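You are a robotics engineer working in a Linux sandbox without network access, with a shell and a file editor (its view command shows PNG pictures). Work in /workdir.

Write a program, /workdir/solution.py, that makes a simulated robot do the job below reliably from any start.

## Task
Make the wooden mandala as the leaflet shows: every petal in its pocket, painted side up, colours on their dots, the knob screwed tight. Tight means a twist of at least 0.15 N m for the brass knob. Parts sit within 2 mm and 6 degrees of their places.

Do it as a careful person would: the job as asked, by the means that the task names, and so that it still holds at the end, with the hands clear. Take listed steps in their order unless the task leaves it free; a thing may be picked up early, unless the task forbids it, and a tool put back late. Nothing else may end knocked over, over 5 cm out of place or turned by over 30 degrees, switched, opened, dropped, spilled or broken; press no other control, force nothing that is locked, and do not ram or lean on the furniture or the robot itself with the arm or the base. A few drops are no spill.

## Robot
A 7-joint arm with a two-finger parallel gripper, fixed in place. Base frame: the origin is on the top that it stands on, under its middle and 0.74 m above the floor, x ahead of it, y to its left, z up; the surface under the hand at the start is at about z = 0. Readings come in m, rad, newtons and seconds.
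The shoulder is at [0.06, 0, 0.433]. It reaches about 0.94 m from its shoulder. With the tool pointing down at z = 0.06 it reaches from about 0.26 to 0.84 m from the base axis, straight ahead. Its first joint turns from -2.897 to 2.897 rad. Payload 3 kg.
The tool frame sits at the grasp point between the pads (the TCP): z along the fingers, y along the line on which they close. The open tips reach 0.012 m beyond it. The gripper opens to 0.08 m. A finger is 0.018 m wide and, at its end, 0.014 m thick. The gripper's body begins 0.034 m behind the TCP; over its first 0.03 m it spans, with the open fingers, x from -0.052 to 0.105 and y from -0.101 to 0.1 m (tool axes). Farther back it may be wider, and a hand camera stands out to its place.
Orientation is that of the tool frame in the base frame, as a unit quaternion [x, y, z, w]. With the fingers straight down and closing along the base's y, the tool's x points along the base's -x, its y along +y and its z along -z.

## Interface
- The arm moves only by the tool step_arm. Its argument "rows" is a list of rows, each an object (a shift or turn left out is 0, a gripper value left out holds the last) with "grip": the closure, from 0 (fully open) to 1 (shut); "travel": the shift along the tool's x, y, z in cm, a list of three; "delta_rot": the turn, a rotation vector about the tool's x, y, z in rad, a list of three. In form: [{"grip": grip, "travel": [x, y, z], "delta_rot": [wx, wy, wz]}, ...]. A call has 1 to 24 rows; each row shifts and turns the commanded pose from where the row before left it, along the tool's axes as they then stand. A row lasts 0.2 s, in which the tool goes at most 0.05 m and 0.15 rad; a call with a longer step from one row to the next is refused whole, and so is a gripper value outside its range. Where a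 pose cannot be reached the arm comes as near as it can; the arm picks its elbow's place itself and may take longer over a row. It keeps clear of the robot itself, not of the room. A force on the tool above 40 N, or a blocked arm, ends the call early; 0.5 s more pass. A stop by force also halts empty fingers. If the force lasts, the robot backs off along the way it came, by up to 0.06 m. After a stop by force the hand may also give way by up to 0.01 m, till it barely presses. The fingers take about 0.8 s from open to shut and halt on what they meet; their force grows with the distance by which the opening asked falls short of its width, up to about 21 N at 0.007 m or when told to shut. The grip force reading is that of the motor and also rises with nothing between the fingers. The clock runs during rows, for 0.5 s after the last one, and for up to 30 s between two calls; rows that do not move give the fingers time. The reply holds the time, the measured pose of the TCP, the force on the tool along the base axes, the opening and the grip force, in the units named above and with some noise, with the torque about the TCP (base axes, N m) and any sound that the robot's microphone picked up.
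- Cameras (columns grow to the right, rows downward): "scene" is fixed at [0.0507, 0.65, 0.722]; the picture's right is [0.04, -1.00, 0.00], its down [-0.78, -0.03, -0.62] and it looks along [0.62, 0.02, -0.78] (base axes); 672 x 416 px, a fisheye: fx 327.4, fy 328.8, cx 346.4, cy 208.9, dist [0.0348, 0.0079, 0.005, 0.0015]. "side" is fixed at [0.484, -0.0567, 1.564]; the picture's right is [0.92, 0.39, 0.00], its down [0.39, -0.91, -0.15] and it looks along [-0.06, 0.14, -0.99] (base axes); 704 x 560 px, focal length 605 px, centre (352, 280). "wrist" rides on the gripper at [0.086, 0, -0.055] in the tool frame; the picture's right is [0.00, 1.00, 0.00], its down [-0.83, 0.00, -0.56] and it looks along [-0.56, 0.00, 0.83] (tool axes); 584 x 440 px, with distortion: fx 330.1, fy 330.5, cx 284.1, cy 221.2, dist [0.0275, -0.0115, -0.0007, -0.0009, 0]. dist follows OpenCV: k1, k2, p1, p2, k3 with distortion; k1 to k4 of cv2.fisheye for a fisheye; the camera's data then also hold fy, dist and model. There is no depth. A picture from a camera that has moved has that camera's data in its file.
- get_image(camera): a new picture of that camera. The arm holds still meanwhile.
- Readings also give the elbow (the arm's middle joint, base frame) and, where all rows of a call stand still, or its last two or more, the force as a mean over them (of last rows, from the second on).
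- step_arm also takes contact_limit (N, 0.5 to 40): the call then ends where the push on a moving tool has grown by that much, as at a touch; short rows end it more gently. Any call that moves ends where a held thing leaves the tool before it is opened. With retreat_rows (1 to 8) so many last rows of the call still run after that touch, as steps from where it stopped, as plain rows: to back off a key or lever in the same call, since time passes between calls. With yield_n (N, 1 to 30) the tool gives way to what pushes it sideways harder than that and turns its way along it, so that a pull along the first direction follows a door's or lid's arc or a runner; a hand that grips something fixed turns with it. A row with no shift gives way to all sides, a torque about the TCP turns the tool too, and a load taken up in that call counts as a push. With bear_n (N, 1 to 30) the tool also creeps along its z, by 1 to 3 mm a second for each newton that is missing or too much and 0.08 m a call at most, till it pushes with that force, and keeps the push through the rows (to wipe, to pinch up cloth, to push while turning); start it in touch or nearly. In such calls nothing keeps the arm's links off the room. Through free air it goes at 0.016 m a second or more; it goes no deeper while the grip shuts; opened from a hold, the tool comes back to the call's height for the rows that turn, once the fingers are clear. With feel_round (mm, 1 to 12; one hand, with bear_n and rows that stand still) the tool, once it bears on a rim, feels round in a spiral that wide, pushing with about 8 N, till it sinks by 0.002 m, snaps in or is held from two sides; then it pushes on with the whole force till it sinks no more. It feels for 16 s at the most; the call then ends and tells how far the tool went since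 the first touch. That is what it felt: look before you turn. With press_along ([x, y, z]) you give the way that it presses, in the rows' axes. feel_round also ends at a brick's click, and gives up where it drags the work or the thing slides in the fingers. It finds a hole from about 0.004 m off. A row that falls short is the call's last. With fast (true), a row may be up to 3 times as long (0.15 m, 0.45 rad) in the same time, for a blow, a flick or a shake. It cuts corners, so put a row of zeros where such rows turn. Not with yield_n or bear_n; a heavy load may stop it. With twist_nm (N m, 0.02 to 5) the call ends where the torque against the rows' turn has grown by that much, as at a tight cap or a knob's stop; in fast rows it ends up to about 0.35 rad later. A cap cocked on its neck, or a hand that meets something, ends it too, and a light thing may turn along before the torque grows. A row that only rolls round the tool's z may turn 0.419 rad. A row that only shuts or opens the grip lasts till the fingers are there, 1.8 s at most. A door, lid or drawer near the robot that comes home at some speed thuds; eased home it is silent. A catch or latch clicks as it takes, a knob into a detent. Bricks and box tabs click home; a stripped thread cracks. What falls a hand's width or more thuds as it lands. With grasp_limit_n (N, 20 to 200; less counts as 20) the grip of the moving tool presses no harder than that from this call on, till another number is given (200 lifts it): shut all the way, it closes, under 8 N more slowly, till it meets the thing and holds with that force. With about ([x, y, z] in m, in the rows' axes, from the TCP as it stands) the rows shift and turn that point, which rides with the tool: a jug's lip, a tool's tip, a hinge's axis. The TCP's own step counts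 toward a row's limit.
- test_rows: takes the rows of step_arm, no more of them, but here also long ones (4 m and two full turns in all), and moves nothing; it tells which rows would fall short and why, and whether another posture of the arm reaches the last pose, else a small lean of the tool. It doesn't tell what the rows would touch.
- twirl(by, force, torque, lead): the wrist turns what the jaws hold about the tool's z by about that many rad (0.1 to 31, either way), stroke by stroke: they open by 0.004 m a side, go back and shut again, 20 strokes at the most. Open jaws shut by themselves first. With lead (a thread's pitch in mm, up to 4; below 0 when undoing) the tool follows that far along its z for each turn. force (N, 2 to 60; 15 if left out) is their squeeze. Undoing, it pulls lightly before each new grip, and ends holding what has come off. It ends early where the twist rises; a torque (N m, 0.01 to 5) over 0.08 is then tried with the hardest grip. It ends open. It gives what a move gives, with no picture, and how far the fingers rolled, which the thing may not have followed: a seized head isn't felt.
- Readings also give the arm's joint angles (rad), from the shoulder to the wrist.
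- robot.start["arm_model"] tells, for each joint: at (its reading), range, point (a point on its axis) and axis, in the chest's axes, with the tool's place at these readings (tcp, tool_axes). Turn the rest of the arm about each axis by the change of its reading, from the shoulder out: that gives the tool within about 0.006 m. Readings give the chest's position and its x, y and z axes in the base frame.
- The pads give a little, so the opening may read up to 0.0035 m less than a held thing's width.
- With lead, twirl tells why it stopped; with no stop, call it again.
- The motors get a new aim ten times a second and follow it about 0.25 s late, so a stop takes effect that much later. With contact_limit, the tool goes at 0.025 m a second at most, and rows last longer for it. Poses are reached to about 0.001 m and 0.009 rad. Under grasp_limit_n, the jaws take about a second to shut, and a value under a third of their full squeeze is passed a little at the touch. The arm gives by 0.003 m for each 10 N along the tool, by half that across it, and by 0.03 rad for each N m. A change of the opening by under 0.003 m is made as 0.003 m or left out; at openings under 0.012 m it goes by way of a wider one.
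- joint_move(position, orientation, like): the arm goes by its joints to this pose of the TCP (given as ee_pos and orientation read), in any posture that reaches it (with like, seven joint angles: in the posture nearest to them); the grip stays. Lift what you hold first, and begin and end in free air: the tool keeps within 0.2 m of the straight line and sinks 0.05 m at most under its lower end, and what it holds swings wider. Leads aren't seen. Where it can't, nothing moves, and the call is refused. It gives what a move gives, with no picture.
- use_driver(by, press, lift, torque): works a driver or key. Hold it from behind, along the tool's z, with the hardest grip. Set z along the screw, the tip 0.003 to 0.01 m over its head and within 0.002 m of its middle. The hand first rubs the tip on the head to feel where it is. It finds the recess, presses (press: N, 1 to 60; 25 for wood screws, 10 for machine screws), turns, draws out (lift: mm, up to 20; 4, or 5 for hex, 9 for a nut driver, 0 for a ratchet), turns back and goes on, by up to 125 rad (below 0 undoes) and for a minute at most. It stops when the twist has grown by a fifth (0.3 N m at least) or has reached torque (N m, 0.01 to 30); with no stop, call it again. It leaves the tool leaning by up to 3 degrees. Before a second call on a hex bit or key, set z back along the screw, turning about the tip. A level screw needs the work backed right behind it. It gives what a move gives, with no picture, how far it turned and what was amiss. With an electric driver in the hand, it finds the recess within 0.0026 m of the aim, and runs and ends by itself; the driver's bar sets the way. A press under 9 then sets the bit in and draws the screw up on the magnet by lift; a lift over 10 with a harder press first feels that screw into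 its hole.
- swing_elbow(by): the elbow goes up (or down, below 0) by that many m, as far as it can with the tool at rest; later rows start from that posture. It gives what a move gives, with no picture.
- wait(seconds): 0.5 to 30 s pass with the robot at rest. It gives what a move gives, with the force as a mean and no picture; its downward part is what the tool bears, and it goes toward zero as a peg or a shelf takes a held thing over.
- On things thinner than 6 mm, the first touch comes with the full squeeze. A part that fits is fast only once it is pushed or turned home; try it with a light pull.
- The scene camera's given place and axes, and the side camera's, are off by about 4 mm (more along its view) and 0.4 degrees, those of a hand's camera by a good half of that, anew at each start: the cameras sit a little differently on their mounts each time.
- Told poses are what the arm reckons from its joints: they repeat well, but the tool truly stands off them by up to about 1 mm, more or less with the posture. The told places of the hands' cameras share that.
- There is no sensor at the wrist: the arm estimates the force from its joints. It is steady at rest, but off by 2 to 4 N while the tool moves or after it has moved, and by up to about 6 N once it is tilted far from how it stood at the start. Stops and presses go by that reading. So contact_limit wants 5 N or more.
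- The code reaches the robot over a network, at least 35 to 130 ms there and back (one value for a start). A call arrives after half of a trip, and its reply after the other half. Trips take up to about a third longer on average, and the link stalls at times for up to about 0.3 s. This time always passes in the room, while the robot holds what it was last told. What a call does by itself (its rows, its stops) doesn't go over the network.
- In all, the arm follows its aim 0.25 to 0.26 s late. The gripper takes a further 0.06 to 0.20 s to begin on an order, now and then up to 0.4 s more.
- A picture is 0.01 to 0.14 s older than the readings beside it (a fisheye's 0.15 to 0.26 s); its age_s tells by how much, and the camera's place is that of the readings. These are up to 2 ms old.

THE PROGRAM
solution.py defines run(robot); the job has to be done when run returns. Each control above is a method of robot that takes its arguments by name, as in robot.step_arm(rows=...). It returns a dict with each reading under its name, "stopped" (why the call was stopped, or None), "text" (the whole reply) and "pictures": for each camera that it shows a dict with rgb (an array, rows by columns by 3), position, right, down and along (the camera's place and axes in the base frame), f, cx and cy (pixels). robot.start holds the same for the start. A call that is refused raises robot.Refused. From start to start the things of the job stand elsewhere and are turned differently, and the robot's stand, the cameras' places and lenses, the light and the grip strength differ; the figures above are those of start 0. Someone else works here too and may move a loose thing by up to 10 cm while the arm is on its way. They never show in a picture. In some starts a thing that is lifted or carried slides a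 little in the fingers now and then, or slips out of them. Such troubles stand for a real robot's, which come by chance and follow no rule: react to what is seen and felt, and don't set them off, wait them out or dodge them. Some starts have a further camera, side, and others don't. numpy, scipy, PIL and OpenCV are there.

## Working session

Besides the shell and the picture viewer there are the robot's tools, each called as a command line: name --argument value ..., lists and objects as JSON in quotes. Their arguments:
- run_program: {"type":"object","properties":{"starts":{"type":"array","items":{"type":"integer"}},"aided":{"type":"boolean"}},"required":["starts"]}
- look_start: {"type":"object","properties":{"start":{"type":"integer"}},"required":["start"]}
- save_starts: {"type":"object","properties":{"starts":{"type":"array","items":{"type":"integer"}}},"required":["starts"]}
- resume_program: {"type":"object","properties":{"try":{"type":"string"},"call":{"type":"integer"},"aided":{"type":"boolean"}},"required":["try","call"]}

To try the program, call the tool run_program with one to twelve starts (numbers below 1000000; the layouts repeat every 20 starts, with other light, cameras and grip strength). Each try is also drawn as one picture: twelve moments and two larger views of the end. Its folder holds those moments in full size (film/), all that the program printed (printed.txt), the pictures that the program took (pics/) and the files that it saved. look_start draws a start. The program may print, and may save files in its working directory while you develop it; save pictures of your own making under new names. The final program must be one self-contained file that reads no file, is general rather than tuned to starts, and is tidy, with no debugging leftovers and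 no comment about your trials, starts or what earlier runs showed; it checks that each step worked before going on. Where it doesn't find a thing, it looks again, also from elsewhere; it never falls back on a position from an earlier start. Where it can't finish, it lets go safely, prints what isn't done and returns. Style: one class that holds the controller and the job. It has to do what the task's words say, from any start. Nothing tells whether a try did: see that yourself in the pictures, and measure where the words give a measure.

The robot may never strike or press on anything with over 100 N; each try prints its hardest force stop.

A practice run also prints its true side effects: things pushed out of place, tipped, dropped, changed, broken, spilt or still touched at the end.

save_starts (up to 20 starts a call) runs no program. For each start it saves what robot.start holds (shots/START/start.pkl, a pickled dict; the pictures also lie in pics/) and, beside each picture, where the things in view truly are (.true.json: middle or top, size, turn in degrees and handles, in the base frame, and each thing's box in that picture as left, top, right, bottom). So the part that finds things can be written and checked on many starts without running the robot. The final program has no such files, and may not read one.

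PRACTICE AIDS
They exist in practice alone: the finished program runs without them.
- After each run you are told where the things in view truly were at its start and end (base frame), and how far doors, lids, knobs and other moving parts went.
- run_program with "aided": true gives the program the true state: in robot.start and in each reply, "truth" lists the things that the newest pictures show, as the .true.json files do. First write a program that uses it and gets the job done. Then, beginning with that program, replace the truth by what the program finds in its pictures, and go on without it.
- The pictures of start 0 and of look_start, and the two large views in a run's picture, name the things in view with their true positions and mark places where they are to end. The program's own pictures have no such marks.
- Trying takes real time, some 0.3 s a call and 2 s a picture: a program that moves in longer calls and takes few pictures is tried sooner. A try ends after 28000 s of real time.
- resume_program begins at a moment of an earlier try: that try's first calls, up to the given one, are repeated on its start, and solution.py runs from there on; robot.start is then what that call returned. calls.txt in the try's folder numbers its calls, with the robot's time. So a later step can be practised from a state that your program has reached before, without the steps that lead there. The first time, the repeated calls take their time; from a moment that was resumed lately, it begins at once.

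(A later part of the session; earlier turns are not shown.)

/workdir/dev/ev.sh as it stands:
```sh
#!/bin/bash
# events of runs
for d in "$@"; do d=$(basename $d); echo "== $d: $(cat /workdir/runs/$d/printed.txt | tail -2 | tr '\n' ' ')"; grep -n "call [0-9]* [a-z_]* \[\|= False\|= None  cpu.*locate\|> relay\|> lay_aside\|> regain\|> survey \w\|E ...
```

```bash
cd /workdir; N=25 W=120 dev/ev.sh runs/039_*
```

```text
== 039_start300: The mandala is done. 
411: call 244 [0.4916, 0.0015, 0.0408] gap 0.0224 27.9 row 5: TOUCH
500: > relay dotted @414.2
511: call 309 [0.3246, -0.1744, 0.0176] gap 0.0227 28.4 row 6: TOUCH
556: > relay dotted @473.8
697: call 422 [0.4741, 0.0483, 0.0694] gap 0.0267 28.0 row 5: TOUCH
698: call 423 [0.474, 0.0483, 0.0694] gap 0.0267 27.8 row 4: TOUCH
725: call 492 twirl [0.4727, 0.0486, 0.0639] gap 0.0426 0.1 the twist at the wrist rose to the torque asked for rolled: 
== 039_start302: The mandala is done. 
152: call 91 [0.2954, -0.2623, 0.0441] gap 0.0416 35.9 row 5: TOUCH
248: > relay purple @197.6
462: call 301 [0.4103, -0.1706, 0.0414] gap 0.0221 36.5 row 6: TOUCH
463: call 302 [0.4101, -0.1705, 0.0415] gap 0.0221 35.3 row 3: TOUCH
558: > relay dotted @485.4
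589: call 394 joint_move [0.5655, -0.1879, 0.0795] gap 0.0 27.8 the held thing left the tool; the commanded pose is now 
590: - travel [-0.454 0.435 0.003 2.792 0.017 -0.085 1.105] = False 
591: < insert = False 
627: > turn_over dotted @541.8
637: call 416 [0.6094, -0.1415, 0.0169] gap 0.0532 35.3 row 6: TOUCH
659: > turn_over dotted @578.2
774: > relay knob @670.4
786: call 508 [0.3679, 0.0186, 0.0176] gap 0.0262 35.5 row 4: TOUCH
813: call 531 [0.3701, -0.2022, 0.0689] gap 0.0265 36.0 row 4: TOUCH
814: call 532 [0.3701, -0.2022, 0.0688] gap 0.0265 36.1 row 3: TOUCH
838: call 598 twirl [0.3706, -0.2026, 0.0641] gap 0.0424 0.1 the twist at the wrist rose to the torque asked for rolled:
== 039_start305: The mandala is done. 
95: > relay yellow @79.7
103: - confirm yellow view = False 
104: < pick_up = False 
117: > relay yellow @86.3
128: > relay yellow @90.4
167: call 98 [0.2809, 0.0795, 0.041] gap 0.0408 42.9 row 6: TOUCH
455: call 279 [0.2705, 0.132, 0.0411] gap 0.0221 42.5 row 7: TOUCH
586: call 374 [0.2699, 0.2114, 0.044] gap 0.0218 43.4 row 6: TOUCH
587: call 375 [0.2697, 0.2114, 0.0438] gap 0.0218 43.4 row 4: TOUCH
593: < insert = False 
594: > lay_aside @507.8
725: call 453 [0.3017, 0.1701, 0.0697] gap 0.0268 43.2 row 4: TOUCH
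726: call 454 [0.3017, 0.1701, 0.0697] gap 0.0268 42.9 row 4: TOUCH
750: call 520 twirl [0.3011, 0.1722, 0.0634] gap 0.0419 0.1 the twist at the wrist rose to the torque asked for rolled: 
== 039_start306: The mandala is done. 
513: call 332 [0.2393, -0.2522, 0.0412] gap 0.0224 40.4 row 6: TOUCH
514: call 333 [0.2394, -0.2521, 0.0409] gap 0.0224 40.0 row 4: TOUCH
652: call 415 [0.1921, -0.2349, 0.0689] gap 0.0269 40.0 row 3: TOUCH
653: call 416 [0.1921, -0.2349, 0.0689] gap 0.0269 40.3 row 4: TOUCH
677: call 482 twirl [0.1915, -0.2347, 0.0638] gap 0.0417 0.1 the twist at the wrist rose to the torque asked for rolled:
== 039_start307: The mandala is done. 
162: > relay red @136.7
271: > relay purple @231.2
350: call 221 [0.2161, 0.1114, 0.04] gap 0.0418 24.0 row 7: TOUCH
399: call 246 [0.272, 0.1093, 0.0413] gap 0.0224 24.0 row 5: TOUCH
400: call 247 [0.2716, 0.1095, 0.041] gap 0.0224 23.5 row 4: TOUCH
407: call 254 [0.2715, 0.1093, 0.0409] gap 0.0224 24.1 row 7: TOUCH
408: call 255 [0.2712, 0.1096, 0.0405] gap 0.0224 24.2 row 3: TOUCH
415: call 264 [0.2711, 0.11, 0.0409] gap 0.0224 24.3 row 7: TOUCH
470: call 307 [0.2711, 0.0314, 0.0409] gap 0.0224 23.9 row 7: TOUCH
471: call 308 [0.271, 0.0311, 0.0405] gap 0.0224 23.5 row 4: TOUCH
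478: call 317 [0.2716, 0.0314, 0.0413] gap 0.0224 24.1 row 7: TOUCH
678: > relay knob @613.0
689: call 450 [0.3662, -0.1678, 0.0166] gap 0.0275 24.3 row 6: TOUCH
717: call 473 [0.302, 0.0704, 0.0688] gap 0.0275 24.0 row 4: TOUCH
718: call 474 [0.302, 0.0704, 0.0688] gap 0.0275 23.8 row 4: TOUCH
742: call 540 twirl [0.3019, 0.0701, 0.0635] gap 0.0418 0.0 the twist at the wrist rose to the torque asked for rolled: 
== 039_start308: The mandala is done. 
105: > relay yellow @74.8
120: > relay yellow @85.9
148: call 72 [0.2808, 0.079, 0.0399] gap 0.041 20.8 row 7: TOUCH
149: call 73 [0.2809, 0.0785, 0.0396] gap 0.041 21.7 row 4: TOUCH
406: call 236 [0.2522, 0.17, 0.0405] gap 0.0226 20.2 row 7: TOUCH
494: call 301 [0.3132, 0.218, 0.0407] gap 0.0226 21.3 row 6: TOUCH
546: > relay dotted @467.3
557: call 342 [0.2105, -0.2711, 0.017] gap 0.0535 17.5 row 6: TOUCH
677: call 414 [0.3017, 0.1704, 0.0694] gap 0.027 21.6 row 4: TOUCH
678: call 415 [0.3016, 0.1704, 0.0694] gap 0.027 21.3 row 4: TOUCH
702: call 481 twirl [0.3011, 0.1705, 0.064] gap 0.0424 0.1 the twist at the wrist rose to the torque asked for rolled: 1
== 039_start311: The mandala is done. 
97: call 45 [0.2181, 0.0301, 0.042] gap 0.0409 31.9 row 6: TOUCH
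268: > relay purple @221.7
279: call 168 [0.1177, -0.2971, 0.0169] gap 0.0606 31.8 row 6: TOUCH
328: > relay blue @283.6
339: call 211 [0.3653, 0.2999, 0.0135] gap 0.0412 26.5 row 6: TOUCH
415: call 256 [0.2703, 0.1092, 0.0405] gap 0.0223 32.0 row 7: TOUCH
698: call 428 [0.302, 0.0697, 0.0689] gap 0.0273 32.5 row 4: TOUCH
699: call 429 [0.302, 0.0697, 0.0689] gap 0.0273 31.8 row 4: TOUCH
723: call 495 twirl [0.3021, 0.0697, 0.0629] gap 0.0415 0.0 the twist at the wrist rose to the torque asked for rolled: 
== 039_start312: The mandala is done. 
364: call 227 [0.2274, -0.1283, 0.0403] gap 0.0223 35.1 row 8: TOUCH
448: call 272 [0.2684, -0.1162, 0.0421] gap 0.0223 35.4 row 4: TOUCH
508: < insert = False 
509: > lay_aside @436.7
537: < insert = False 
538: > lay_aside @461.2
541: call 329 [0.4518, -0.0694, 0.0216] gap 0.0224 35.2 row 6: TOUCH
567: < insert = False 
568: > lay_aside @485.5
596: < insert = False 
597: > lay_aside @510.9
600: call 367 [0.4508, -0.0691, 0.0218] gap 0.0224 35.1 row 6: TOUCH
645: > relay dotted @555.0
775: call 480 [0.2628, -0.1643, 0.0697] gap 0.027 34.9 row 4: TOUCH
776: call 481 [0.2628, -0.1643, 0.0697] gap 0.027 34.9 row 3: TOUCH
800: call 547 twirl [0.2624, -0.1638, 0.0637] gap 0.0417 0.1 the twist at the wrist rose to the torque asked for rolled:
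== 039_start313: The mandala is done. 
117: call 72 [0.2818, 0.0788, 0.041] gap 0.041 26.2 row 6: TOUCH
164: > relay red @153.6
553: < insert = False 
554: > lay_aside @473.0
709: call 427 [0.302, 0.1701, 0.07] gap 0.0273 25.6 row 4: TOUCH
710: call 428 [0.302, 0.1701, 0.07] gap 0.0273 25.8 row 4: TOUCH
737: call 497 twirl [0.3015, 0.1702, 0.0637] gap 0.0425 0.0 the twist at the wrist rose to the torque asked for rolled: 
== 039_start316: The mandala is done. 
244: > relay purple @214.4
310: call 194 [0.2168, 0.1116, 0.0404] gap 0.0418 21.0 row 6: TOUCH
385: call 238 [0.271, 0.1099, 0.0408] gap 0.0224 20.9 row 5: TOUCH
650: call 394 [0.3026, 0.0704, 0.0693] gap 0.0265 20.8 row 3: TOUCH
651: call 395 [0.3027, 0.0704, 0.0692] gap 0.0265 21.2 row 4: TOUCH
675: call 461 twirl [0.3022, 0.0713, 0.0648] gap 0.0423 0.0 the twist at the wrist rose to the torque asked for rolled: 
== 039_start318: The mandala is done. 
116: call 69 [0.3235, -0.0036, 0.0415] gap 0.0409 25.7 row 5: TOUCH
264: > relay purple @208.0
332: call 205 [0.374, 0.1385, 0.0405] gap 0.0418 26.4 row 6: TOUCH
455: call 279 joint_move [0.2378, -0.2474, 0.0734] gap 0.0 19.2 the held thing left the tool; the commanded pose is now 
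456: - travel [ 0.114 0.367 0.021 2.767 -0.003 0.307 0.025] = False 
457: < insert = False 
486: call 301 [0.45, 0.0761, 0.0402] gap 0.0223 25.6 row 6: TOUCH
551: > turn_over dotted @450.6
553: > relay dotted @450.6
584: > turn_over dotted @489.8
616: > turn_over dotted @526.0
647: > turn_over dotted @561.0
806: call 512 [0.4042, 0.049, 0.0703] gap 0.0266 26.2 row 4: TOUCH
807: call 513 [0.4042, 0.049, 0.0703] gap 0.0266 26.5 row 3: TOUCH
834: call 582 twirl [0.4039, 0.0474, 0.0633] gap 0.0416 0.0 the twist at the wrist rose to the torque asked for rolled: 
== 039_start322: The mandala is done. 
242: > relay purple @200.2
257: call 174 [0.3693, 0.025, 0.0216] gap 0.0603 27.4 row 14: the force on the tool changed by as much as was ask 
258: call 176 [0.3694, 0.0251, 0.0216] gap 0.0603 27.6 row 3: TOUCH
365: call 244 [0.3917, -0.2478, 0.0448] gap 0.0222 27.9 row 5: TOUCH
392: < insert = False 
393: > lay_aside @350.9
396: call 262 [0.3672, 0.0254, 0.0226] gap 0.0222 27.9 row 6: TOUCH
578: > relay dotted @507.8
703: > relay knob @602.1
740: call 488 [0.3692, -0.2019, 0.0695] gap 0.0264 28.0 row 3: TOUCH
741: call 489 [0.3692, -0.2019, 0.0695] gap 0.0264 27.7 row 3: TOUCH
768: call 558 twirl [0.3705, -0.2006, 0.0634] gap 0.0416 0.0 the twist at the wrist rose to the torque asked for rolled:
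```

```bash
cd /workdir; sed -n 490,660p runs/039_start312/trace.txt | cut -c1-190 | sed 's/  */ /g' | head -120
```

```text
 fit dotted 0.99 <380.1 59.5 -0.1 y20.9 l0.0> [-0. 0. -0. -0. -0. 0.2]
 - note_parts view dotted False = None dotted*(380,59) dotted(642,-140) disc*(195,-386) knob*(-3,-438) cpu 0.5
 < locate = {name=dotted pose=<380.1 59.5 -0.1 y20.9 l0.0> exact=True misses=0} cpu 0.7
 - next_step {name=dotted pose=<380.1 59.5 -0.1 y20.9 l0.0> exact=True misses=0} = {cost=2.168 grip=<1.5 0.0 21.7 y180.0 l162.8> width=0.023 opening=0.036 pose=<309.1 -180.2 16.7 y-19.1 l0.
 > pick_up {name=dotted pose=<380.1 59.5 -0.1 y20.9 l0.0> exact=True misses=0} {cost=2.168 grip=<1.5 0.0 21.7 y180.0 l162.8> width=0.023 opening=0.036 pose=<309.1 -180.2 16.7 y-19.1 l0.0> r
 - travel [ 0.174 0.46 0.001 2.662 -0.179 0.32 -0.011] = True cpu 0.0
 pic 58 call 300
 fit dotted 0.99 <380.0 58.8 -0.2 y21.0 l0.1> [-0.3 -0.6 -0.1 0.8 -2.4 1.6]
 fit dotted 0.99 <379.9 58.7 -0.1 y21.0 l0.0> [-0. -0. 0. 0. -0. -0.]
 - confirm {name=dotted pose=<379.9 58.7 -0.1 y21.0 l0.0> exact=True misses=0} view = True cpu 0.0
 shut 0.0224 34.8
 < pick_up = True <-4.9 0.0 21.3 y179.9 l162.7> cpu 0.1
 > insert {cost=2.168 grip=<1.5 0.0 21.7 y180.0 l162.8> width=0.023 opening=0.036 pose=<309.1 -180.2 16.7 y-19.1 l0.0> rise=[0. 0. 0.052] fall=[0. 0. 0.052]} @434.8
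 - travel [-0.52 0.38 -0.085 2.74 -0.151 0.316 -0.119] = True cpu 0.0
 pic 59 call 307
 fit dotted 0.98 <309.8 -180.4 68.6 y-19.6 l1.5> [ 0.9 0.2 -0. 20.3 -8.3 -7.3]
 - track_held view = True <-5.8 0.2 21.1 y-179.7 l162.2> world <309.8 -180.4 68.6 y-19.6 l1.5> cpu 0.0
 - track_board view = True <262.9 -164.3 -0.1 y-19.1 l0.1> cpu 0.0
 < insert = False cpu 0.1
 > lay_aside @436.7
 > put_down <450.6 -69.6 -0.1 y-19.6 l0.0> @436.7
 - travel [-0.18 0.523 0.001 2.445 0.065 0.484 0.097] = True cpu 0.0
 < put_down = True cpu 0.0
 < lay_aside = None cpu 0.1
 > locate dotted @446.6
 - travel [-0.265 0.42 0.058 2.47 0.131 0.539 0.193] = True cpu 0.0
 pic 60 call 316
 - look_at [ 0.451 -0.069 0.01 ] 0.19 = view cpu 0.1
 fit dotted 1.00 <450.2 -69.3 -0.1 y-19.7 l0.1> [-0.4 -0.1 0.1 0.2 -1.9 -6.6]
 fit dotted 1.00 <450.2 -69.3 -0.1 y-19.7 l0.0> [-0. -0. 0. 0. -0. -0.1]
 - note_parts view dotted False = None dotted(642,-140) disc*(195,-386) knob*(-3,-438) dotted*(450,-69) cpu 0.5
 < locate = {name=dotted pose=<450.2 -69.3 -0.1 y-19.7 l0.0> exact=True misses=0} cpu 0.6
 - next_step {name=dotted pose=<450.2 -69.3 -0.1 y-19.7 l0.0> exact=True misses=0} = {cost=2.099 grip=<1.5 0.0 21.7 y180.0 l162.8> width=0.023 opening=0.036 pose=<309.0 -180.3 16.9 y-19.1 l
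 > pick_up {name=dotted pose=<450.2 -69.3 -0.1 y-19.7 l0.0> exact=True misses=0} {cost=2.099 grip=<1.5 0.0 21.7 y180.0 l162.8> width=0.023 opening=0.036 pose=<309.0 -180.3 16.9 y-19.1 l0.1>
 - travel [-0.229 0.534 0.039 2.449 0.056 0.457 0.097] = True cpu 0.0
 pic 61 call 319
 fit dotted 0.99 <450.2 -69.4 -0.1 y-19.7 l0.2> [ 0. -0.1 0. 0.8 -3.3 -0.5]
 fit dotted 0.99 <450.2 -69.4 -0.1 y-19.7 l0.0> [-0.1 -0. 0. 0. -0. 0.1]
 - confirm {name=dotted pose=<450.2 -69.4 -0.1 y-19.7 l0.0> exact=True misses=0} view = True cpu 0.0
 shut 0.0224 34.8
 < pick_up = True <-5.2 0.0 21.5 y-179.7 l162.7> cpu 0.1
 > insert {cost=2.099 grip=<1.5 0.0 21.7 y180.0 l162.8> width=0.023 opening=0.036 pose=<309.0 -180.3 16.9 y-19.1 l0.1> rise=[0. 0. 0.052] fall=[0. 0. 0.052]} @459.6
 - travel [-0.615 0.379 -0.018 2.737 -0.253 0.323 -0.047] = True cpu 0.0
 pic 62 call 326
 fit dotted 0.98 <309.0 -180.9 68.7 y-19.5 l0.7> [ 0.5 -0.3 -0.2 -8.4 -6.8 1.8]
 - track_held view = True <-5.8 -0.3 21.5 y-179.9 l162.3> world <309.0 -180.9 68.7 y-19.5 l0.7> cpu 0.0
 - track_board view = True <262.6 -164.3 -0.2 y-19.2 l0.1> cpu 0.0
 < insert = False cpu 0.1
 > lay_aside @461.2
 > put_down <450.6 -69.6 -0.1 y-19.5 l0.0> @461.2
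 - travel [-0.208 0.521 0.021 2.448 0.091 0.478 0.061] = True cpu 0.0
 call 329 step_arm [0.4518, -0.0694, 0.0216] F [-0.2, 1.1, 1.9] [-0.24, -0.18, 0.13] gap 0.0224 35.2 stopped in row 6: the force on the tool changed by as much as was aske 
 < put_down = True cpu 0.0
 < lay_aside = None cpu 0.1
 > locate dotted @471.5
 - travel [-0.265 0.42 0.058 2.469 0.131 0.54 0.193] = True cpu 0.0
 pic 63 call 335
 - look_at [ 0.451 -0.069 0.01 ] 0.19 = view cpu 0.1
 fit dotted 0.99 <449.7 -70.6 -0.1 y-20.1 l0.1> [ 0.3 -0.5 -0. 0.5 -1.2 -15. ]
 fit dotted 0.99 <449.6 -70.6 -0.1 y-20.1 l0.0> [-0. -0. 0. 0. -0. -0.1]
 - note_parts view dotted False = None dotted(642,-140) disc*(195,-386) knob*(-3,-438) dotted*(450,-71) cpu 0.5
 < locate = {name=dotted pose=<449.6 -70.6 -0.1 y-20.1 l0.0> exact=True misses=0} cpu 0.6
 - next_step {name=dotted pose=<449.6 -70.6 -0.1 y-20.1 l0.0> exact=True misses=0} = {cost=2.1 grip=<1.5 0.0 21.7 y180.0 l162.8> width=0.023 opening=0.036 pose=<308.7 -180.4 16.8 y-19.2 l0.
 > pick_up {name=dotted pose=<449.6 -70.6 -0.1 y-20.1 l0.0> exact=True misses=0} {cost=2.1 grip=<1.5 0.0 21.7 y180.0 l162.8> width=0.023 opening=0.036 pose=<308.7 -180.4 16.8 y-19.2 l0.1> r
 - travel [-0.231 0.533 0.037 2.45 0.061 0.456 0.097] = True cpu 0.0
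 pic 64 call 338
 fit dotted 0.98 <449.7 -70.4 -0.1 y-20.2 l0.2> [-0. 0.2 0. 0.7 -3.4 -0.9]
 fit dotted 0.98 <449.6 -70.4 -0.1 y-20.2 l0.0> [-0.1 -0. 0. 0. -0. 0. ]
 - confirm {name=dotted pose=<449.6 -70.4 -0.1 y-20.2 l0.0> exact=True misses=0} view = True cpu 0.0
 shut 0.0224 35.1
 < pick_up = True <-5.2 0.0 21.1 y179.8 l162.8> cpu 0.1
 > insert {cost=2.1 grip=<1.5 0.0 21.7 y180.0 l162.8> width=0.023 opening=0.036 pose=<308.7 -180.4 16.8 y-19.2 l0.1> rise=[0. 0. 0.052] fall=[0. 0. 0.052]} @483.9
 - travel [-0.615 0.379 -0.019 2.738 -0.253 0.322 -0.047] = True cpu 0.0
 pic 65 call 345
 fit dotted 0.98 <309.1 -180.8 68.5 y-19.0 l0.7> [ 0.8 0.2 -0.5 0.3 -10.9 4.2]
 - track_held view = True <-6.1 0.2 21.3 y179.6 l162.2> world <309.1 -180.8 68.5 y-19.0 l0.7> cpu 0.0
 - track_board view = True <262.7 -164.2 -0.1 y-19.2 l0.1> cpu 0.0
 < insert = False cpu 0.1
 > lay_aside @485.5
 > put_down <450.6 -69.6 -0.1 y-19.0 l0.0> @485.5
 - travel [-0.224 0.521 0.034 2.447 0.053 0.481 0.097] = True cpu 0.0
 < put_down = True cpu 0.0
 < lay_aside = None cpu 0.0
 > locate dotted @496.6
 - travel [-0.269 0.42 0.06 2.47 0.128 0.539 0.193] = True cpu 0.0
 pic 66 call 354
 - look_at [ 0.451 -0.07 0.01 ] 0.19 = view cpu 0.1
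 fit dotted 0.99 <450.3 -70.9 0.0 y-19.2 l0.1> [-0.3 0.1 0.2 0.2 -2.1 1.7]
 fit dotted 0.99 <450.3 -70.9 -0.1 y-19.2 l0.0> [-0. -0. 0. 0. -0. -0.1]
 - note_parts view dotted False = None dotted(642,-140) disc*(195,-386) knob*(-3,-438) dotted*(450,-71) cpu 0.5
 < locate = {name=dotted pose=<450.3 -70.9 -0.1 y-19.2 l0.0> exact=True misses=0} cpu 0.6
 - next_step {name=dotted pose=<450.3 -70.9 -0.1 y-19.2 l0.0> exact=True misses=0} = {cost=2.097 grip=<1.5 0.0 21.7 y180.0 l162.8> width=0.023 opening=0.036 pose=<308.8 -180.3 16.9 y-19.2 l
 > pick_up {name=dotted pose=<450.3 -70.9 -0.1 y-19.2 l0.0> exact=True misses=0} {cost=2.097 grip=<1.5 0.0 21.7 y180.0 l162.8> width=0.023 opening=0.036 pose=<308.8 -180.3 16.9 y-19.2 l0.1>
 - travel [-0.191 0.534 0.006 2.447 0.092 0.46 0.061] = True cpu 0.0
 pic 67 call 357
 fit dotted 0.99 <449.7 -70.1 -0.2 y-19.2 l0.2> [-0.8 0.6 -0.1 0.3 -3.4 -0.4]
 fit dotted 0.99 <449.6 -70.1 -0.1 y-19.2 l0.0> [-0.1 -0. 0. 0. -0. 0. ]
 - confirm {name=dotted pose=<449.6 -70.1 -0.1 y-19.2 l0.0> exact=True misses=0} view = True cpu 0.0
 shut 0.0224 34.8
 < pick_up = True <-5.6 0.0 21.3 y180.0 l162.9> cpu 0.1
 > insert {cost=2.097 grip=<1.5 0.0 21.7 y180.0 l162.8> width=0.023 opening=0.036 pose=<308.8 -180.3 16.9 y-19.2 l0.1> rise=[0. 0. 0.052] fall=[0. 0. 0.052]} @509.4
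 - travel [-0.522 0.379 -0.085 2.741 -0.152 0.315 -0.119] = True cpu 0.0
 pic 68 call 364
 fit dotted 0.98 <309.8 -180.9 68.5 y-19.0 l0.3> [ 0.8 -0.3 -0.5 2. -7.5 -0.9]
 - track_held view = True <-6.5 -0.3 21.6 y-180.0 l162.5> world <309.8 -180.9 68.5 y-19.0 l0.3> cpu 0.0
 - track_board view = True <262.5 -164.4 -0.2 y-19.2 l0.1> cpu 0.0
 < insert = False cpu 0.1
 > lay_aside @510.9
 > put_down <450.6 -69.6 -0.1 y-19.0 l0.0> @510.9
 - travel [-0.187 0.519 0.006 2.452 0.093 0.475 0.061] = True cpu 0.0
 call 367 step_arm [0.4508, -0.0691, 0.0218] F [-2.2, 1.8, 1.2] [-0.21, -0.16, 0.2] gap 0.0224 35.1 stopped in row 6: the force on the tool changed by as much as was aske 
 < put_down = True cpu 0.0
 < lay_aside = None cpu 0.1
 > locate dotted @522.4
 - travel [-0.131 0.422 -0.028 2.463 -0.066 0.552 -0.097] = True cpu 0.0
 pic 69 call 373
 - look_at [ 0.45 -0.069 0.01 ] 0.19 = view cpu 0.1
 fit dotted 1.00 <450.5 -68.9 -0.1 y-19.0 l0.1> [ 0.3 0.2 0. -0.3 -1.6 5.6]
 fit dotted 0.99 <450.4 -68.9 -0.1 y-19.0 l0.0> [-0. 0. 0. -0. -0. 0.2]
 - note_parts view dotted False = None dotted(642,-140) disc*(195,-386) knob*(-3,-438) dotted*(450,-69) cpu 0.4
```

```bash
cd /workdir; cat src/z_debug.py; cat dev/EXP_board.py; cat dev/show.py; cat dev/lib.py | head -60
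```

```text
# ---------------------------------------------------------------- DEBUG (not part of the final program)
import pickle as _pickle, time as _time, traceback as _tb, functools as _ft
_LOG = []
_T = open('trace.txt', 'w')
_depth = [0]
np.set_printoptions(suppress=True, linewidth=200, precision=4)
def _fmt(x):
    if isinstance(x, np.ndarray) and x.shape == (4, 4): return f'<{x[0,3]*1e3:.1f} {x[1,3]*1e3:.1f} {x[2,3]*1e3:.1f} y{np.degrees(yaw_of(x)):.1f} l{np.degrees(lean_of(x)):.1f}>'
    if isinstance(x, np.ndarray): return str(np.round(x, 3)) if x.size < 9 else 'arr'
    if isinstance(x, SimpleNamespace):
        if hasattr(x, 'rgb'): return 'view'
        return '{' + ' '.join(f'{k}={_fmt(v)}' for k, v in vars(x).items() if k not in ('failed', 'start', 'end', 'seat')) + '}'
    if isinstance(x, (list, tuple)): return '[' + ' '.join(_fmt(v) for v in x) + ']' if len(x) < 5 else f'list{len(x)}'
    if isinstance(x, (float, np.floating)): return f'{x:.4g}'
    return str(x)
def _say(*a):
    _T.write('  ' * _depth[0] + ' '.join(str(x) for x in a) + '\n'); _T.flush()
def _wrap(name):
    f = getattr(Mandala, name)
    @_ft.wraps(f)
    def g(self, *a, **k):
        t = _time.process_time()
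        if name in _BIG: _say(f'> {name}', *map(_fmt, a), f'@{self.reading["clock"]}')
        _depth[0] += 1
        try: r = f(self, *a, **k)
        finally: _depth[0] -= 1
        extra = ''
        if name == 'study': extra = _fmt(a[0])
        if name == 'track_board': extra = _fmt(self.board)
        if name == 'track_held' and self.held: extra = _fmt(self.held.pose) + ' world ' + _fmt(self.tool @ self.held.pose)
        if name == 'feel_to' and r: return r
        if name in ('next_step', 'plan_roll') and not any(a[0] is i for i in self.loose): return r
        if name == 'pick_up' and self.held: extra = _fmt(self.held.pose)
        if name == 'close_in': extra = str(np.round(np.r_[self.tool[:3, 3] - a[0][:3, 3], offset(a[0], self.tool)[3:]] * 1e3, 2))
        if name == 'calibrate': extra = f'{self.mount*1e3} {_fmt(self.board)} {[s.name for s in self.seats[:7]]}'
        if name in ('note_parts',): extra = ' '.join(f'{i.name}{"*"*i.exact}({i.pose[0,3]*1e3:.0f},{i.pose[1,3]*1e3:.0f})' for i in self.loose)
        _say(f'{"<" if name in _BIG else "-"} {name}', *([] if name in _BIG else map(_fmt, a)), '=', _fmt(r), extra, f'cpu {_time.process_time()-t:.1f}')
        return r
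    setattr(Mandala, name, g)
_BIG = [n for n in ('fit', 'locate', 'relay', 'pick_up', 'insert', 'screw_down', 'lay_aside', 'survey', 'calibrate', 'find_board', 'find_leaflet', 'put_down', 'review', 'drag', 'turn_over', 'verify', 'fetch', 'regain_board', 'tighten', 'study') if hasattr(Mandala, n)]
for _n in _BIG + [n for n in ('next_step', 'plan_roll', 'look_at', 'travel', 'track_board', 'track_held', 'sits', 'confirm', 'note_parts', 'note_stray', 'close_in', 'feel_to') if hasattr(Mandala, n)]: _wrap(_n)
_fp = fit_part
def fit_part(view, name, guess, *a, **k):
    r = _fp(view, name, guess, *a, **k)
    _say('  fit', name, f'{r[0]:.2f}', _fmt(r[1]), np.round(offset(guess, r[1]) * 1e3, 1))
    return r
_fb = fit_body
def fit_body(part, point, S):
    r = _fb(part, point, S)
    _say('  body', len(S), f'{r[0]:.2f}', np.round(carry(r[1], np.array([0, 0, part.height / 2])) * 1e3, 1), _fmt(r[1]))
    return r
def _truth(r, *names):
    t = r.get_image(camera='wrist').get('truth') or []
    t = t['things'] if isinstance(t, dict) else t
    return [(x['name'], x['centre'], x['yaw'], x['tilt']) for x in t if any(n in x['name'] for n in names)]
def _restore(job, run):
    st = _pickle.load(open(f'/workdir/runs/{run}/state.pkl', 'rb'))
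    for k, v in st.items():
        if k not in ('aim', 'loose', 'held'): setattr(job, k, v)
    job.loose = [SimpleNamespace(**i) for i in st['loose']]
class _Robot:
    def __init__(s, r): s.r = r; s.start = r.start; s.Refused = r.Refused; s.last = r.start; s.n = 0
    def __getattr__(s, name):
        def call(**k):
            if s.n > 1100: raise KeyboardInterrupt('too many calls')
            try: r = getattr(s.r, name)(**k)
            except s.r.Refused as e: _say('  REFUSED', name, str(e)[:200]); s.n += 1; raise
            s.n += 1
            if name == 'get_image':
                _LOG.append((s.n, {k: v for k, v in s.last.items() if k != 'pictures'}, r['pictures']['wrist'], r.get('truth'))); _say(f'  pic {len(_LOG)-1} call {s.n}')
            else:
                s.last = r
                if r['stopped'] or name not in ('step_arm', 'joint_move') or 'thud' in r['text'] or 'sound' in r['text']:
                    rest = [l for l in r['text'].split('\n') if l.split(':')[0] not in ('clock', 'ee_pos', 'orientation', 'force', 'moment', 'finger_gap', 'grasp_force', 'joint angles', 'elbow', 'chest position', 'chest axes', "joints allow a turn about the tool's z of")]
                    _say(f'  call {s.n}', name, r['ee_pos'], 'F', r['force'], r['moment'], 'gap', r['finger_gap'], r['grasp_force'], str(r['stopped'])[:70], str(rest)[:330] if name != 'step_arm' or 'changed by as much' not in r['text'] else '')
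                if name == 'joint_move' and np.abs(np.array(r['joint angles']) - k['like']).max() > 0.12 and not r['stopped']: _say('  posture off', np.round(np.array(r['joint angles']) - k['like'], 2), np.round(k['like'], 2))
                if name == 'step_arm' and k['rows'][0].get('grip') == 1.0: _say('  shut', r['finger_gap'], r['grasp_force'])
            return r
        return call
def run(robot):
    r = _Robot(robot); job = Mandala(r)
    import os
    try:
        if os.path.exists('/workdir/dev/EXP.py'): exec(open('/workdir/dev/EXP.py').read(), globals()); experiment(job, r)
        else: job.run()
    except KeyboardInterrupt: _say('CAP'); print('CAP')
    except Exception: _say(_tb.format_exc()); raise
    finally:
        _pickle.dump(_LOG, open('log.pkl', 'wb')); _pickle.dump({k: [vars(i) for i in v] if k == 'loose' else v for k, v in vars(job).items() if k not in ('robot', 'reading', 'command')}, open('state.pkl', 'wb'))
def experiment(job, r):
    rng = np.random.default_rng(int(abs(r.start['pictures']['wrist']['rgb'].astype(float).sum())) % 100000)
    real = job.command
    state = SimpleNamespace(held=None, go=False, drops={})
    def command(control, **k):
        held = job.held
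        if held is not state.held:
            state.held = held
            n = held and (held.name if held.name not in HUES else 'petal')
            state.go = bool(held) and apart(job.tool, job.board) > .15 and state.drops.get(n, 0) < {'dotted': 2}.get(n, 1) and rng.uniform() < {'petal': .2, 'dotted': .35}.get(n, 1)
            state.n = n
        if state.go and held is not None and control == 'joint_move':
            qs = np.linspace(job.joints, k['like'], 40); P = arm_frames(qs)[3]
            ok = np.flatnonzero(np.linalg.norm(P[:, :2] - job.board[:2, 3], axis=1) < .135)
            if len(ok):
                q = qs[rng.choice(ok)]; T = tool_at(q)
                if not real(control, position=T[:3, 3].tolist(), like=q.tolist(), orientation=Rotation.from_matrix(T[:3, :3]).as_quat().tolist()): return False
                state.drops[state.n] = state.drops.get(state.n, 0) + 1; state.go = False
                jerk = rng.uniform(-1, 1, 2) * 1.0
                real('step_arm', rows=[{'grip': float(max(0, 1 - (job.gap + .012) / .08)), 'travel': [jerk[0], jerk[1], 0]}] + [{'travel': [0, 0, 0]}] * 3)
                real('step_arm', rows=[{'grip': 1.0}])
                S = [(job.board @ s.pose)[:3, 3] + KINDS[s.name].height / 2 * UP for s in job.seats if s.filled]
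                t = [(np.round((np.array(c) - job.board[:3, 3]) * 1e3).tolist(), tl) for nm, c, y, tl in _truth(r, held.name) if np.linalg.norm(np.array(c[:2]) - job.board[:2, 3]) < .17 and all(np.linalg.norm(c - s) > .003 for s in S)]
                _say('DROP', held.name, 'r', np.round(apart(job.tool, job.board), 3), t)
                job.reading = dict(job.reading, stopped='the held thing left the tool'); job.aim = job.tool
                return False
        return real(control, **k)
    job.command = command
    job.run()
exec(open('/workdir/dev/lib.py').read())
ims=[]; L=None; cur=None
for a in sys.argv[1:]:
    if '_' in a: L=logof(a)
    else: ims.append(np.asarray(L[int(a)][2]['rgb']))
sheet(ims,min(3,len(ims)))
import sys,glob,pickle,time,json
for f in sorted(glob.glob('/workdir/src/[a-y]_*.py')): exec(compile(open(f).read(),f,'exec'))
np.set_printoptions(suppress=True,linewidth=200,precision=4)
def save(path,rgb): cv2.imwrite(path,np.ascontiguousarray(np.clip(rgb,0,255).astype(np.uint8)[...,::-1]))
def logof(run): return pickle.load(open(f'/workdir/runs/{run}/log.pkl','rb'))
def toolpose(r): return pose_of(r['ee_pos'],Rotation.from_quat(r['orientation']).as_matrix())
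def overlay(view,items,scale=2):
    im=cv2.resize(np.clip(view.rgb*(1-0.3*view.hidden[...,None]),0,255).astype(np.uint8),None,fx=scale,fy=scale,interpolation=cv2.INTER_CUBIC)
    for pts in items:
        for u in project(view,pts): cv2.circle(im,tuple(np.clip(np.round(((u+.5)*scale-.5)*16),-1e6,1e6).astype(int).tolist()),12,(0,255,255),-1,cv2.LINE_AA,4)
    return im
def sheet(ims,n,path='/workdir/v/a.png'):
    ims=list(ims)
    while len(ims)%n: ims.append(ims[0]*0)
    save(path,np.vstack([np.hstack(ims[k:k+n]) for k in range(0,len(ims),n)]))
def truth(n): return json.load(open(f'/workdir/shots/{n%20}/pics/000_side.true.json'))['things']
def fingers0(tool,gap):
    out=[]
    for s in (1,-1):
        out.append(carry(tool,np.array([(x,s*(gap/2+y),z) for x in(-.009,.009) for y,z in((0,.012),(.014,.012),(0,-.008),(.016,-.008))])))
        out.append(carry(tool,np.array([(x,s*(gap/2+y),z) for x in(-.011,.011) for y,z in((0,-.006),(.016,-.006),(0.01,-.045),(.032,-.045))])))
    return out
def calib(views,board,mount=np.zeros(6),reaches=(6,3,2)):
    step=np.r_[np.zeros(6),mount]
    for reach in reaches:
        pose=nudge(board,step[:6])
        for v in views: v.camera=nudge(v.told,step[6:])
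        E=[find_edges(v,bluish(v.rgb),BOARD,refine(v,bluish(v.rgb),BOARD,pose,[.01,.01,.005,.005,.005,.05],(reach,3))[1],2) for v in views]
        f=lambda s: np.concatenate([edge_errors(v,e,nudge(board,s[:6]),nudge(v.told,s[6:])) for v,e in zip(views,E)])
        step=solve(f,step,np.array([.02,.02,.005,1e-5,1e-5,.1,.005,.005,.005,.01,.01,.01]),reach/2)
    for v in views: v.camera=nudge(v.told,step[6:])
    return nudge(board,step[:6]),step[6:],f(step).std()
def calib(views,board,mount=np.zeros(6)):
    E=[]
    for v in views:
        im=bluish(v.rgb); q,p=refine(v,im,BOARD,board,[.01,.01,.005,.01,.01,.05],(12,5,2)); E.append(find_edges(v,im,BOARD,p,2))
    f=lambda s: np.concatenate([edge_errors(v,e,nudge(board,s[:6]),nudge(nudge(v.told,s[6:12]),s[12+6*i:18+6*i])) for i,(v,e) in enumerate(zip(views,E))])
    sp=np.r_[[.02,.02,.002,1e-5,1e-5,.1,.004,.004,.004,.006,.006,.006],[3e-4,3e-4,3e-4,6e-4,6e-4,6e-4]*len(views)]
    step=np.zeros(len(sp))
    for tol in (3,0.4): step=solve(f,step,sp,tol)
    for v in views: v.camera=nudge(v.told,step[6:12])
    return nudge(board,step[:6]),step[6:12],f(step).std()
def backproject(v,pose,z,uv):
    K=np.array([[v.focal[0],0,v.centre[0]],[0,v.focal[1],v.centre[1]],[0,0,1]])
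    n=cv2.undistortPoints(uv.reshape(-1,1,2).astype(float),K,v.dist).reshape(-1,2); c=np.linalg.inv(pose)@v.camera
    r=np.c_[n,np.ones(len(n))]@c[:3,:3].T; return (c[:3,3]+r*((z-c[2,3])/r[:,2])[:,None])[:,:2]
def segdist(P,path):
    a,b=path[:-1],path[1:]; d=b-a; t=np.clip(((P[:,None]-a)*d).sum(2)/(d*d).sum(1),0,1); w=P[:,None]-a-t[...,None]*d
    D=np.linalg.norm(w,axis=2); j=D.argmin(1); i=np.arange(len(P)); return D[i,j]*np.sign(w[i,j,0]*d[j,1]-w[i,j,1]*d[j,0])
```

```bash
cd /workdir; sed -n 610,690p runs/039_start312/trace.txt | cut -c1-200 | sed 's/  */ /g' | grep -v " fit dotted\|travel\| pic " | head -50; cat dev/rj.py; for r in 305 313 322; do echo == $r; grep -n -B6 "< insert = False" runs/039_start$r/trace.txt | cut -c1-200 | sed 's/  */ /g'; done
```

```text
 < locate = {name=dotted pose=<450.4 -68.9 -0.1 y-19.0 l0.0> exact=True misses=0} cpu 0.6
 - next_step {name=dotted pose=<450.4 -68.9 -0.1 y-19.0 l0.0> exact=True misses=0} = {cost=2.102 grip=<1.5 0.0 21.7 y180.0 l162.8> width=0.023 opening=0.036 pose=<308.6 -180.4 16.8 y-19.2 l0.1> rise=
 > pick_up {name=dotted pose=<450.4 -68.9 -0.1 y-19.0 l0.0> exact=True misses=0} {cost=2.102 grip=<1.5 0.0 21.7 y180.0 l162.8> width=0.023 opening=0.036 pose=<308.6 -180.4 16.8 y-19.2 l0.1> rise=[0. 
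 - confirm {name=dotted pose=<451.0 -69.3 -0.1 y-18.6 l0.0> exact=True misses=0} view = True cpu 0.0
 shut 0.0224 35.5
 < pick_up = True <-5.3 0.0 21.1 y179.9 l162.9> cpu 0.1
 > insert {cost=2.102 grip=<1.5 0.0 21.7 y180.0 l162.8> width=0.023 opening=0.036 pose=<308.6 -180.4 16.8 y-19.2 l0.1> rise=[0. 0. 0.052] fall=[0. 0. 0.052]} @535.4
 - track_held view = True <-5.3 -0.1 21.5 y-179.9 l162.2> world <308.4 -180.8 68.3 y-19.4 l0.7> cpu 0.0
 - track_board view = True <262.8 -164.3 -0.1 y-19.2 l0.1> cpu 0.0
 - close_in <310.3 -180.6 46.5 y160.9 l162.2> = True [-0.69 -0.56 -0.15 -0.59 0.96 -5.61] cpu 0.0
 < insert = True cpu 0.1
 > verify {name=dotted pose=<48.8 0.0 17.0 y0.0 l0.0> filled=False} @548.2
 - track_board view = True <263.0 -164.5 -0.4 y-19.2 l0.1> cpu 0.0
 - sits {name=dotted pose=<48.8 0.0 17.0 y0.0 l0.0> filled=True} view = True cpu 0.0
 < verify = True cpu 0.1
< fit = True cpu 5.9
 > locate dotted @548.2
 - look_at [ 0.642 -0.14 0.01 ] 0.19 = view cpu 0.2
 - note_parts view dotted False = None dotted*(646,-156) disc*(195,-386) knob*(-3,-438) cpu 0.5
 < locate = {name=dotted pose=<646.2 -155.9 -0.1 y-86.9 l0.0> exact=True misses=0} cpu 0.7
 - next_step {name=dotted pose=<646.2 -155.9 -0.1 y-86.9 l0.0> exact=True misses=0} = None cpu 0.1
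 > relay {name=dotted pose=<646.2 -155.9 -0.1 y-86.9 l0.0> exact=True misses=0} @555.0
 > pick_up {name=dotted pose=<646.2 -155.9 -0.1 y-86.9 l0.0> exact=True misses=0} {cost=3.367 grip=<-3.0 -0.3 17.5 y-3.1 l138.7> width=0.02305 opening=0.03605 pose=<507.0 -12.9 1.9 y-176.9 l0.0> ri
 - confirm {name=dotted pose=<646.9 -155.5 -0.1 y-86.9 l0.0> exact=True misses=0} view = True cpu 0.0
 shut 0.0228 34.8
 < pick_up = True <-9.2 -0.5 15.6 y-4.4 l138.7> cpu 0.2
 > put_down <507.0 -12.9 1.9 y-176.9 l0.0> @573.5
 < put_down = True cpu 0.0
 < relay = None cpu 4.3
 > locate dotted @584.4
 - look_at [ 0.507 -0.013 0.01 ] 0.19 = view cpu 0.1
 - note_parts view dotted False = None disc*(195,-386) knob*(-3,-438) dotted*(506,-13) cpu 0.5
 < locate = {name=dotted pose=<506.5 -12.7 -0.1 y-176.9 l0.0> exact=True misses=0} cpu 0.6
 - next_step {name=dotted pose=<506.5 -12.7 -0.1 y-176.9 l0.0> exact=True misses=0} = {cost=2.336 grip=<1.5 0.0 19.6 y-0.0 l180.0> width=0.023 opening=0.036 pose=<279.2 -210.6 16.6 y-70.6 l0.1> rise=
 > pick_up {name=dotted pose=<506.5 -12.7 -0.1 y-176.9 l0.0> exact=True misses=0} {cost=2.336 grip=<1.5 0.0 19.6 y-0.0 l180.0> width=0.023 opening=0.036 pose=<279.2 -210.6 16.6 y-70.6 l0.1> rise=[0. 
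 - confirm {name=dotted pose=<506.8 -12.6 -0.1 y-176.9 l0.0> exact=True misses=0} view = True cpu 0.1
 shut 0.0223 35.1
 < pick_up = True <-1.2 0.0 19.6 y-0.1 l179.8> cpu 0.1
 > insert {cost=2.336 grip=<1.5 0.0 19.6 y-0.0 l180.0> width=0.023 opening=0.036 pose=<279.2 -210.6 16.6 y-70.6 l0.1> rise=[0. 0. 0.052] fall=[0. 0. 0.052]} @598.2
 REFUSED joint_move it found no way there; nothing moved
 REFUSED joint_move it found no way there; nothing moved
 posture off [ 0.02 -0.01 -0.06 0.05 0.22 0. -0.25] [-0.69 0.55 -0.24 2.46 -2.43 -0.19 -0.37]
 - track_held view = True <-2.1 0.2 19.3 y-0.0 l179.5> world <278.4 -210.4 68.6 y-70.7 l0.6> cpu 0.0
 - track_board view = True <262.4 -164.1 0.5 y-19.1 l0.1> cpu 0.0
 - close_in <279.6 -211.9 44.2 y-70.6 l179.5> = True [ 0.41 0.56 -0.74 -1.69 -0.83 5.5 ] cpu 0.0
 < insert = True cpu 0.2
 > verify {name=dotted pose=<30.4 -38.2 17.0 y-51.4 l0.0> filled=False} @614.9
 - track_board view = True <262.5 -164.3 -0.2 y-19.1 l0.1> cpu 0.0
 - sits {name=dotted pose=<30.4 -38.2 17.0 y-51.4 l0.0> filled=True} view = True cpu 0.0
from lib import *
import re
from p1 import Fake
def rebuild(run,pic):
    """job state at a picture, from the trace"""
    L=logof(run) if not isinstance(run,tuple) else run[1]; run=run[0] if isinstance(run,tuple) else run
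    T=open(f'/workdir/runs/{run}/trace.txt').read().split('\n'); j=Mandala(Fake())
    P=lambda m:flat(float(m[0])/1e3,float(m[1])/1e3,float(m[2])/1e3,np.radians(float(m[3])))
    pat=r'<(\S+) (\S+) (\S+) y(\S+) l\S+>'
    for l in T:
        if l.strip().startswith(f'pic {pic} call'): break
        if '< calibrate' in l:
            j.mount=np.array(re.search(r'None \[(.*?)\]',l).group(1).split(),float)/1e3; j.board=P(re.search(pat,l).groups()); j.level=j.board[2,3]
            names=re.findall(r"'(\w+)'",l)
            places=[(c,2*k+1,OUTER_SEAT,POCKET_FLOOR) for k,c in enumerate(names)]+[('dotted',2*k,INNER_SEAT,POCKET_FLOOR) for k in range(7)]+[('disc',.5,0,HUB_TOP),('knob',0,0,.048)]
            j.seats=[SimpleNamespace(name=name, pose=flat(0, 0, 0, k * np.pi / POCKETS) @ flat(radius, 0, z), filled=False) for name,k,radius,z in places]
        if '- track_board view = True' in l: j.board=P(re.search(pat,l).groups())
        if '> verify' in l:
            p=P(re.search(pat,l).groups()); seat=min(j.seats,key=lambda s:np.linalg.norm(s.pose[:3,3]-p[:3,3]))
        if '< verify' in l: seat.filled='True' in l
        if l.startswith('UNSEAT'):
            p=P(re.search(pat,l).groups()); min(j.seats,key=lambda s:np.linalg.norm(s.pose[:3,3]-p[:3,3])).filled=False
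    lay=pickle.load(open('layouts.pkl','rb'))[int(run.split('start')[1])%20][1]; j.table=flat(*j.board[:2,3],j.level,yaw_of(lay))
    j.walls=j.stand+[solid(carry(j.table,SHEET))]
    j.reading=L[pic][1]
    view=covered(make_view(L[pic][2],j.mount),[carry(j.tool,c) for c in fingers(j.gap)],4)
    t=L[pic][3] or []; t=t['things'] if isinstance(t,dict) else t
    return j,view,t
def stray(j,t,name):
    S=[(j.board@s.pose)[:3,3]+KINDS[s.name].height/2*UP for s in j.seats if s.filled]
    return [(x['centre'],x['yaw'],x['tilt']) for x in t if name in x['name'] and np.linalg.norm(np.array(x['centre'][:2])-j.board[:2,3])<.19 and all(np.linalg.norm(x['centre']-s)>.003 for s in S)]
== 305
587- call 375 step_arm [0.2697, 0.2114, 0.0438] F [0.4, 0.5, -0.2] [0.03, 0.05, 0.08] gap 0.0218 43.4 stopped in row 4: the force on the tool changed by as much as was aske 
588- - feel_to <269.8 211.1 39.5 y-52.2 l154.1> 0.001 = False cpu 0.0
589- pic 67 call 377
590- fit dotted 0.99 <273.1 208.0 68.9 y127.8 l0.6> [-0.1 0.1 0. 7.5 -6.1 -1.6]
591- - track_held view = True <-6.1 -0.1 21.3 y179.8 l153.6> world <273.1 208.0 68.9 y127.8 l0.6> cpu 0.0
592- - track_board view = True <302.7 170.3 0.6 y-26.1 l0.1> cpu 0.0
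593: < insert = False cpu 0.4
== 313
547- > insert {cost=2.531 grip=<1.5 0.0 21.7 y180.0 l162.8> width=0.023 opening=0.036 pose=<346.6 148.5 17.5 y-25.8 l0.0> rise=[0. 0. 0.052] fall=[0. 0. 0.052]} @470.2
548- - travel [0.092 0.407 0.322 2.736 0.432 0.238 0.421] = True cpu 0.0
549- pic 61 call 335
550- fit dotted 0.99 <347.5 146.5 69.0 y-25.9 l0.8> [ 1. -0.5 -0.3 -9.4 -11.5 4.8]
551- - track_held view = True <-6.2 -0.5 21.4 y179.9 l162.1> world <347.5 146.5 69.0 y-25.9 l0.8> cpu 0.0
552- - track_board view = True <302.2 169.1 0.4 y-25.8 l0.0> cpu 0.0
553: < insert = False cpu 0.1
== 322
386- > insert {cost=3.012 grip=<1.5 0.0 21.7 y-0.0 l162.8> width=0.023 opening=0.036 pose=<332.4 -171.5 17.5 y141.4 l0.1> rise=[0. 0. 0.052] fall=[0. 0. 0.052]} @348.5
387- - travel [-0.67 0.389 0.081 2.704 -0.014 0.348 0.097] = True cpu 0.0
388- pic 47 call 259
389- fit dotted 0.97 <333.7 -171.5 69.5 y141.9 l0.7> [-0.5 -0.7 -0.1 -8.4 4. 4.6]
390- - track_held view = True <-8.7 0.7 20.6 y-0.4 l162.8> world <333.7 -171.5 69.5 y141.9 l0.7> cpu 0.0
391- - track_board view = True <370.8 -201.4 0.5 y-12.9 l0.1> cpu 0.0
392: < insert = False cpu 0.1
```

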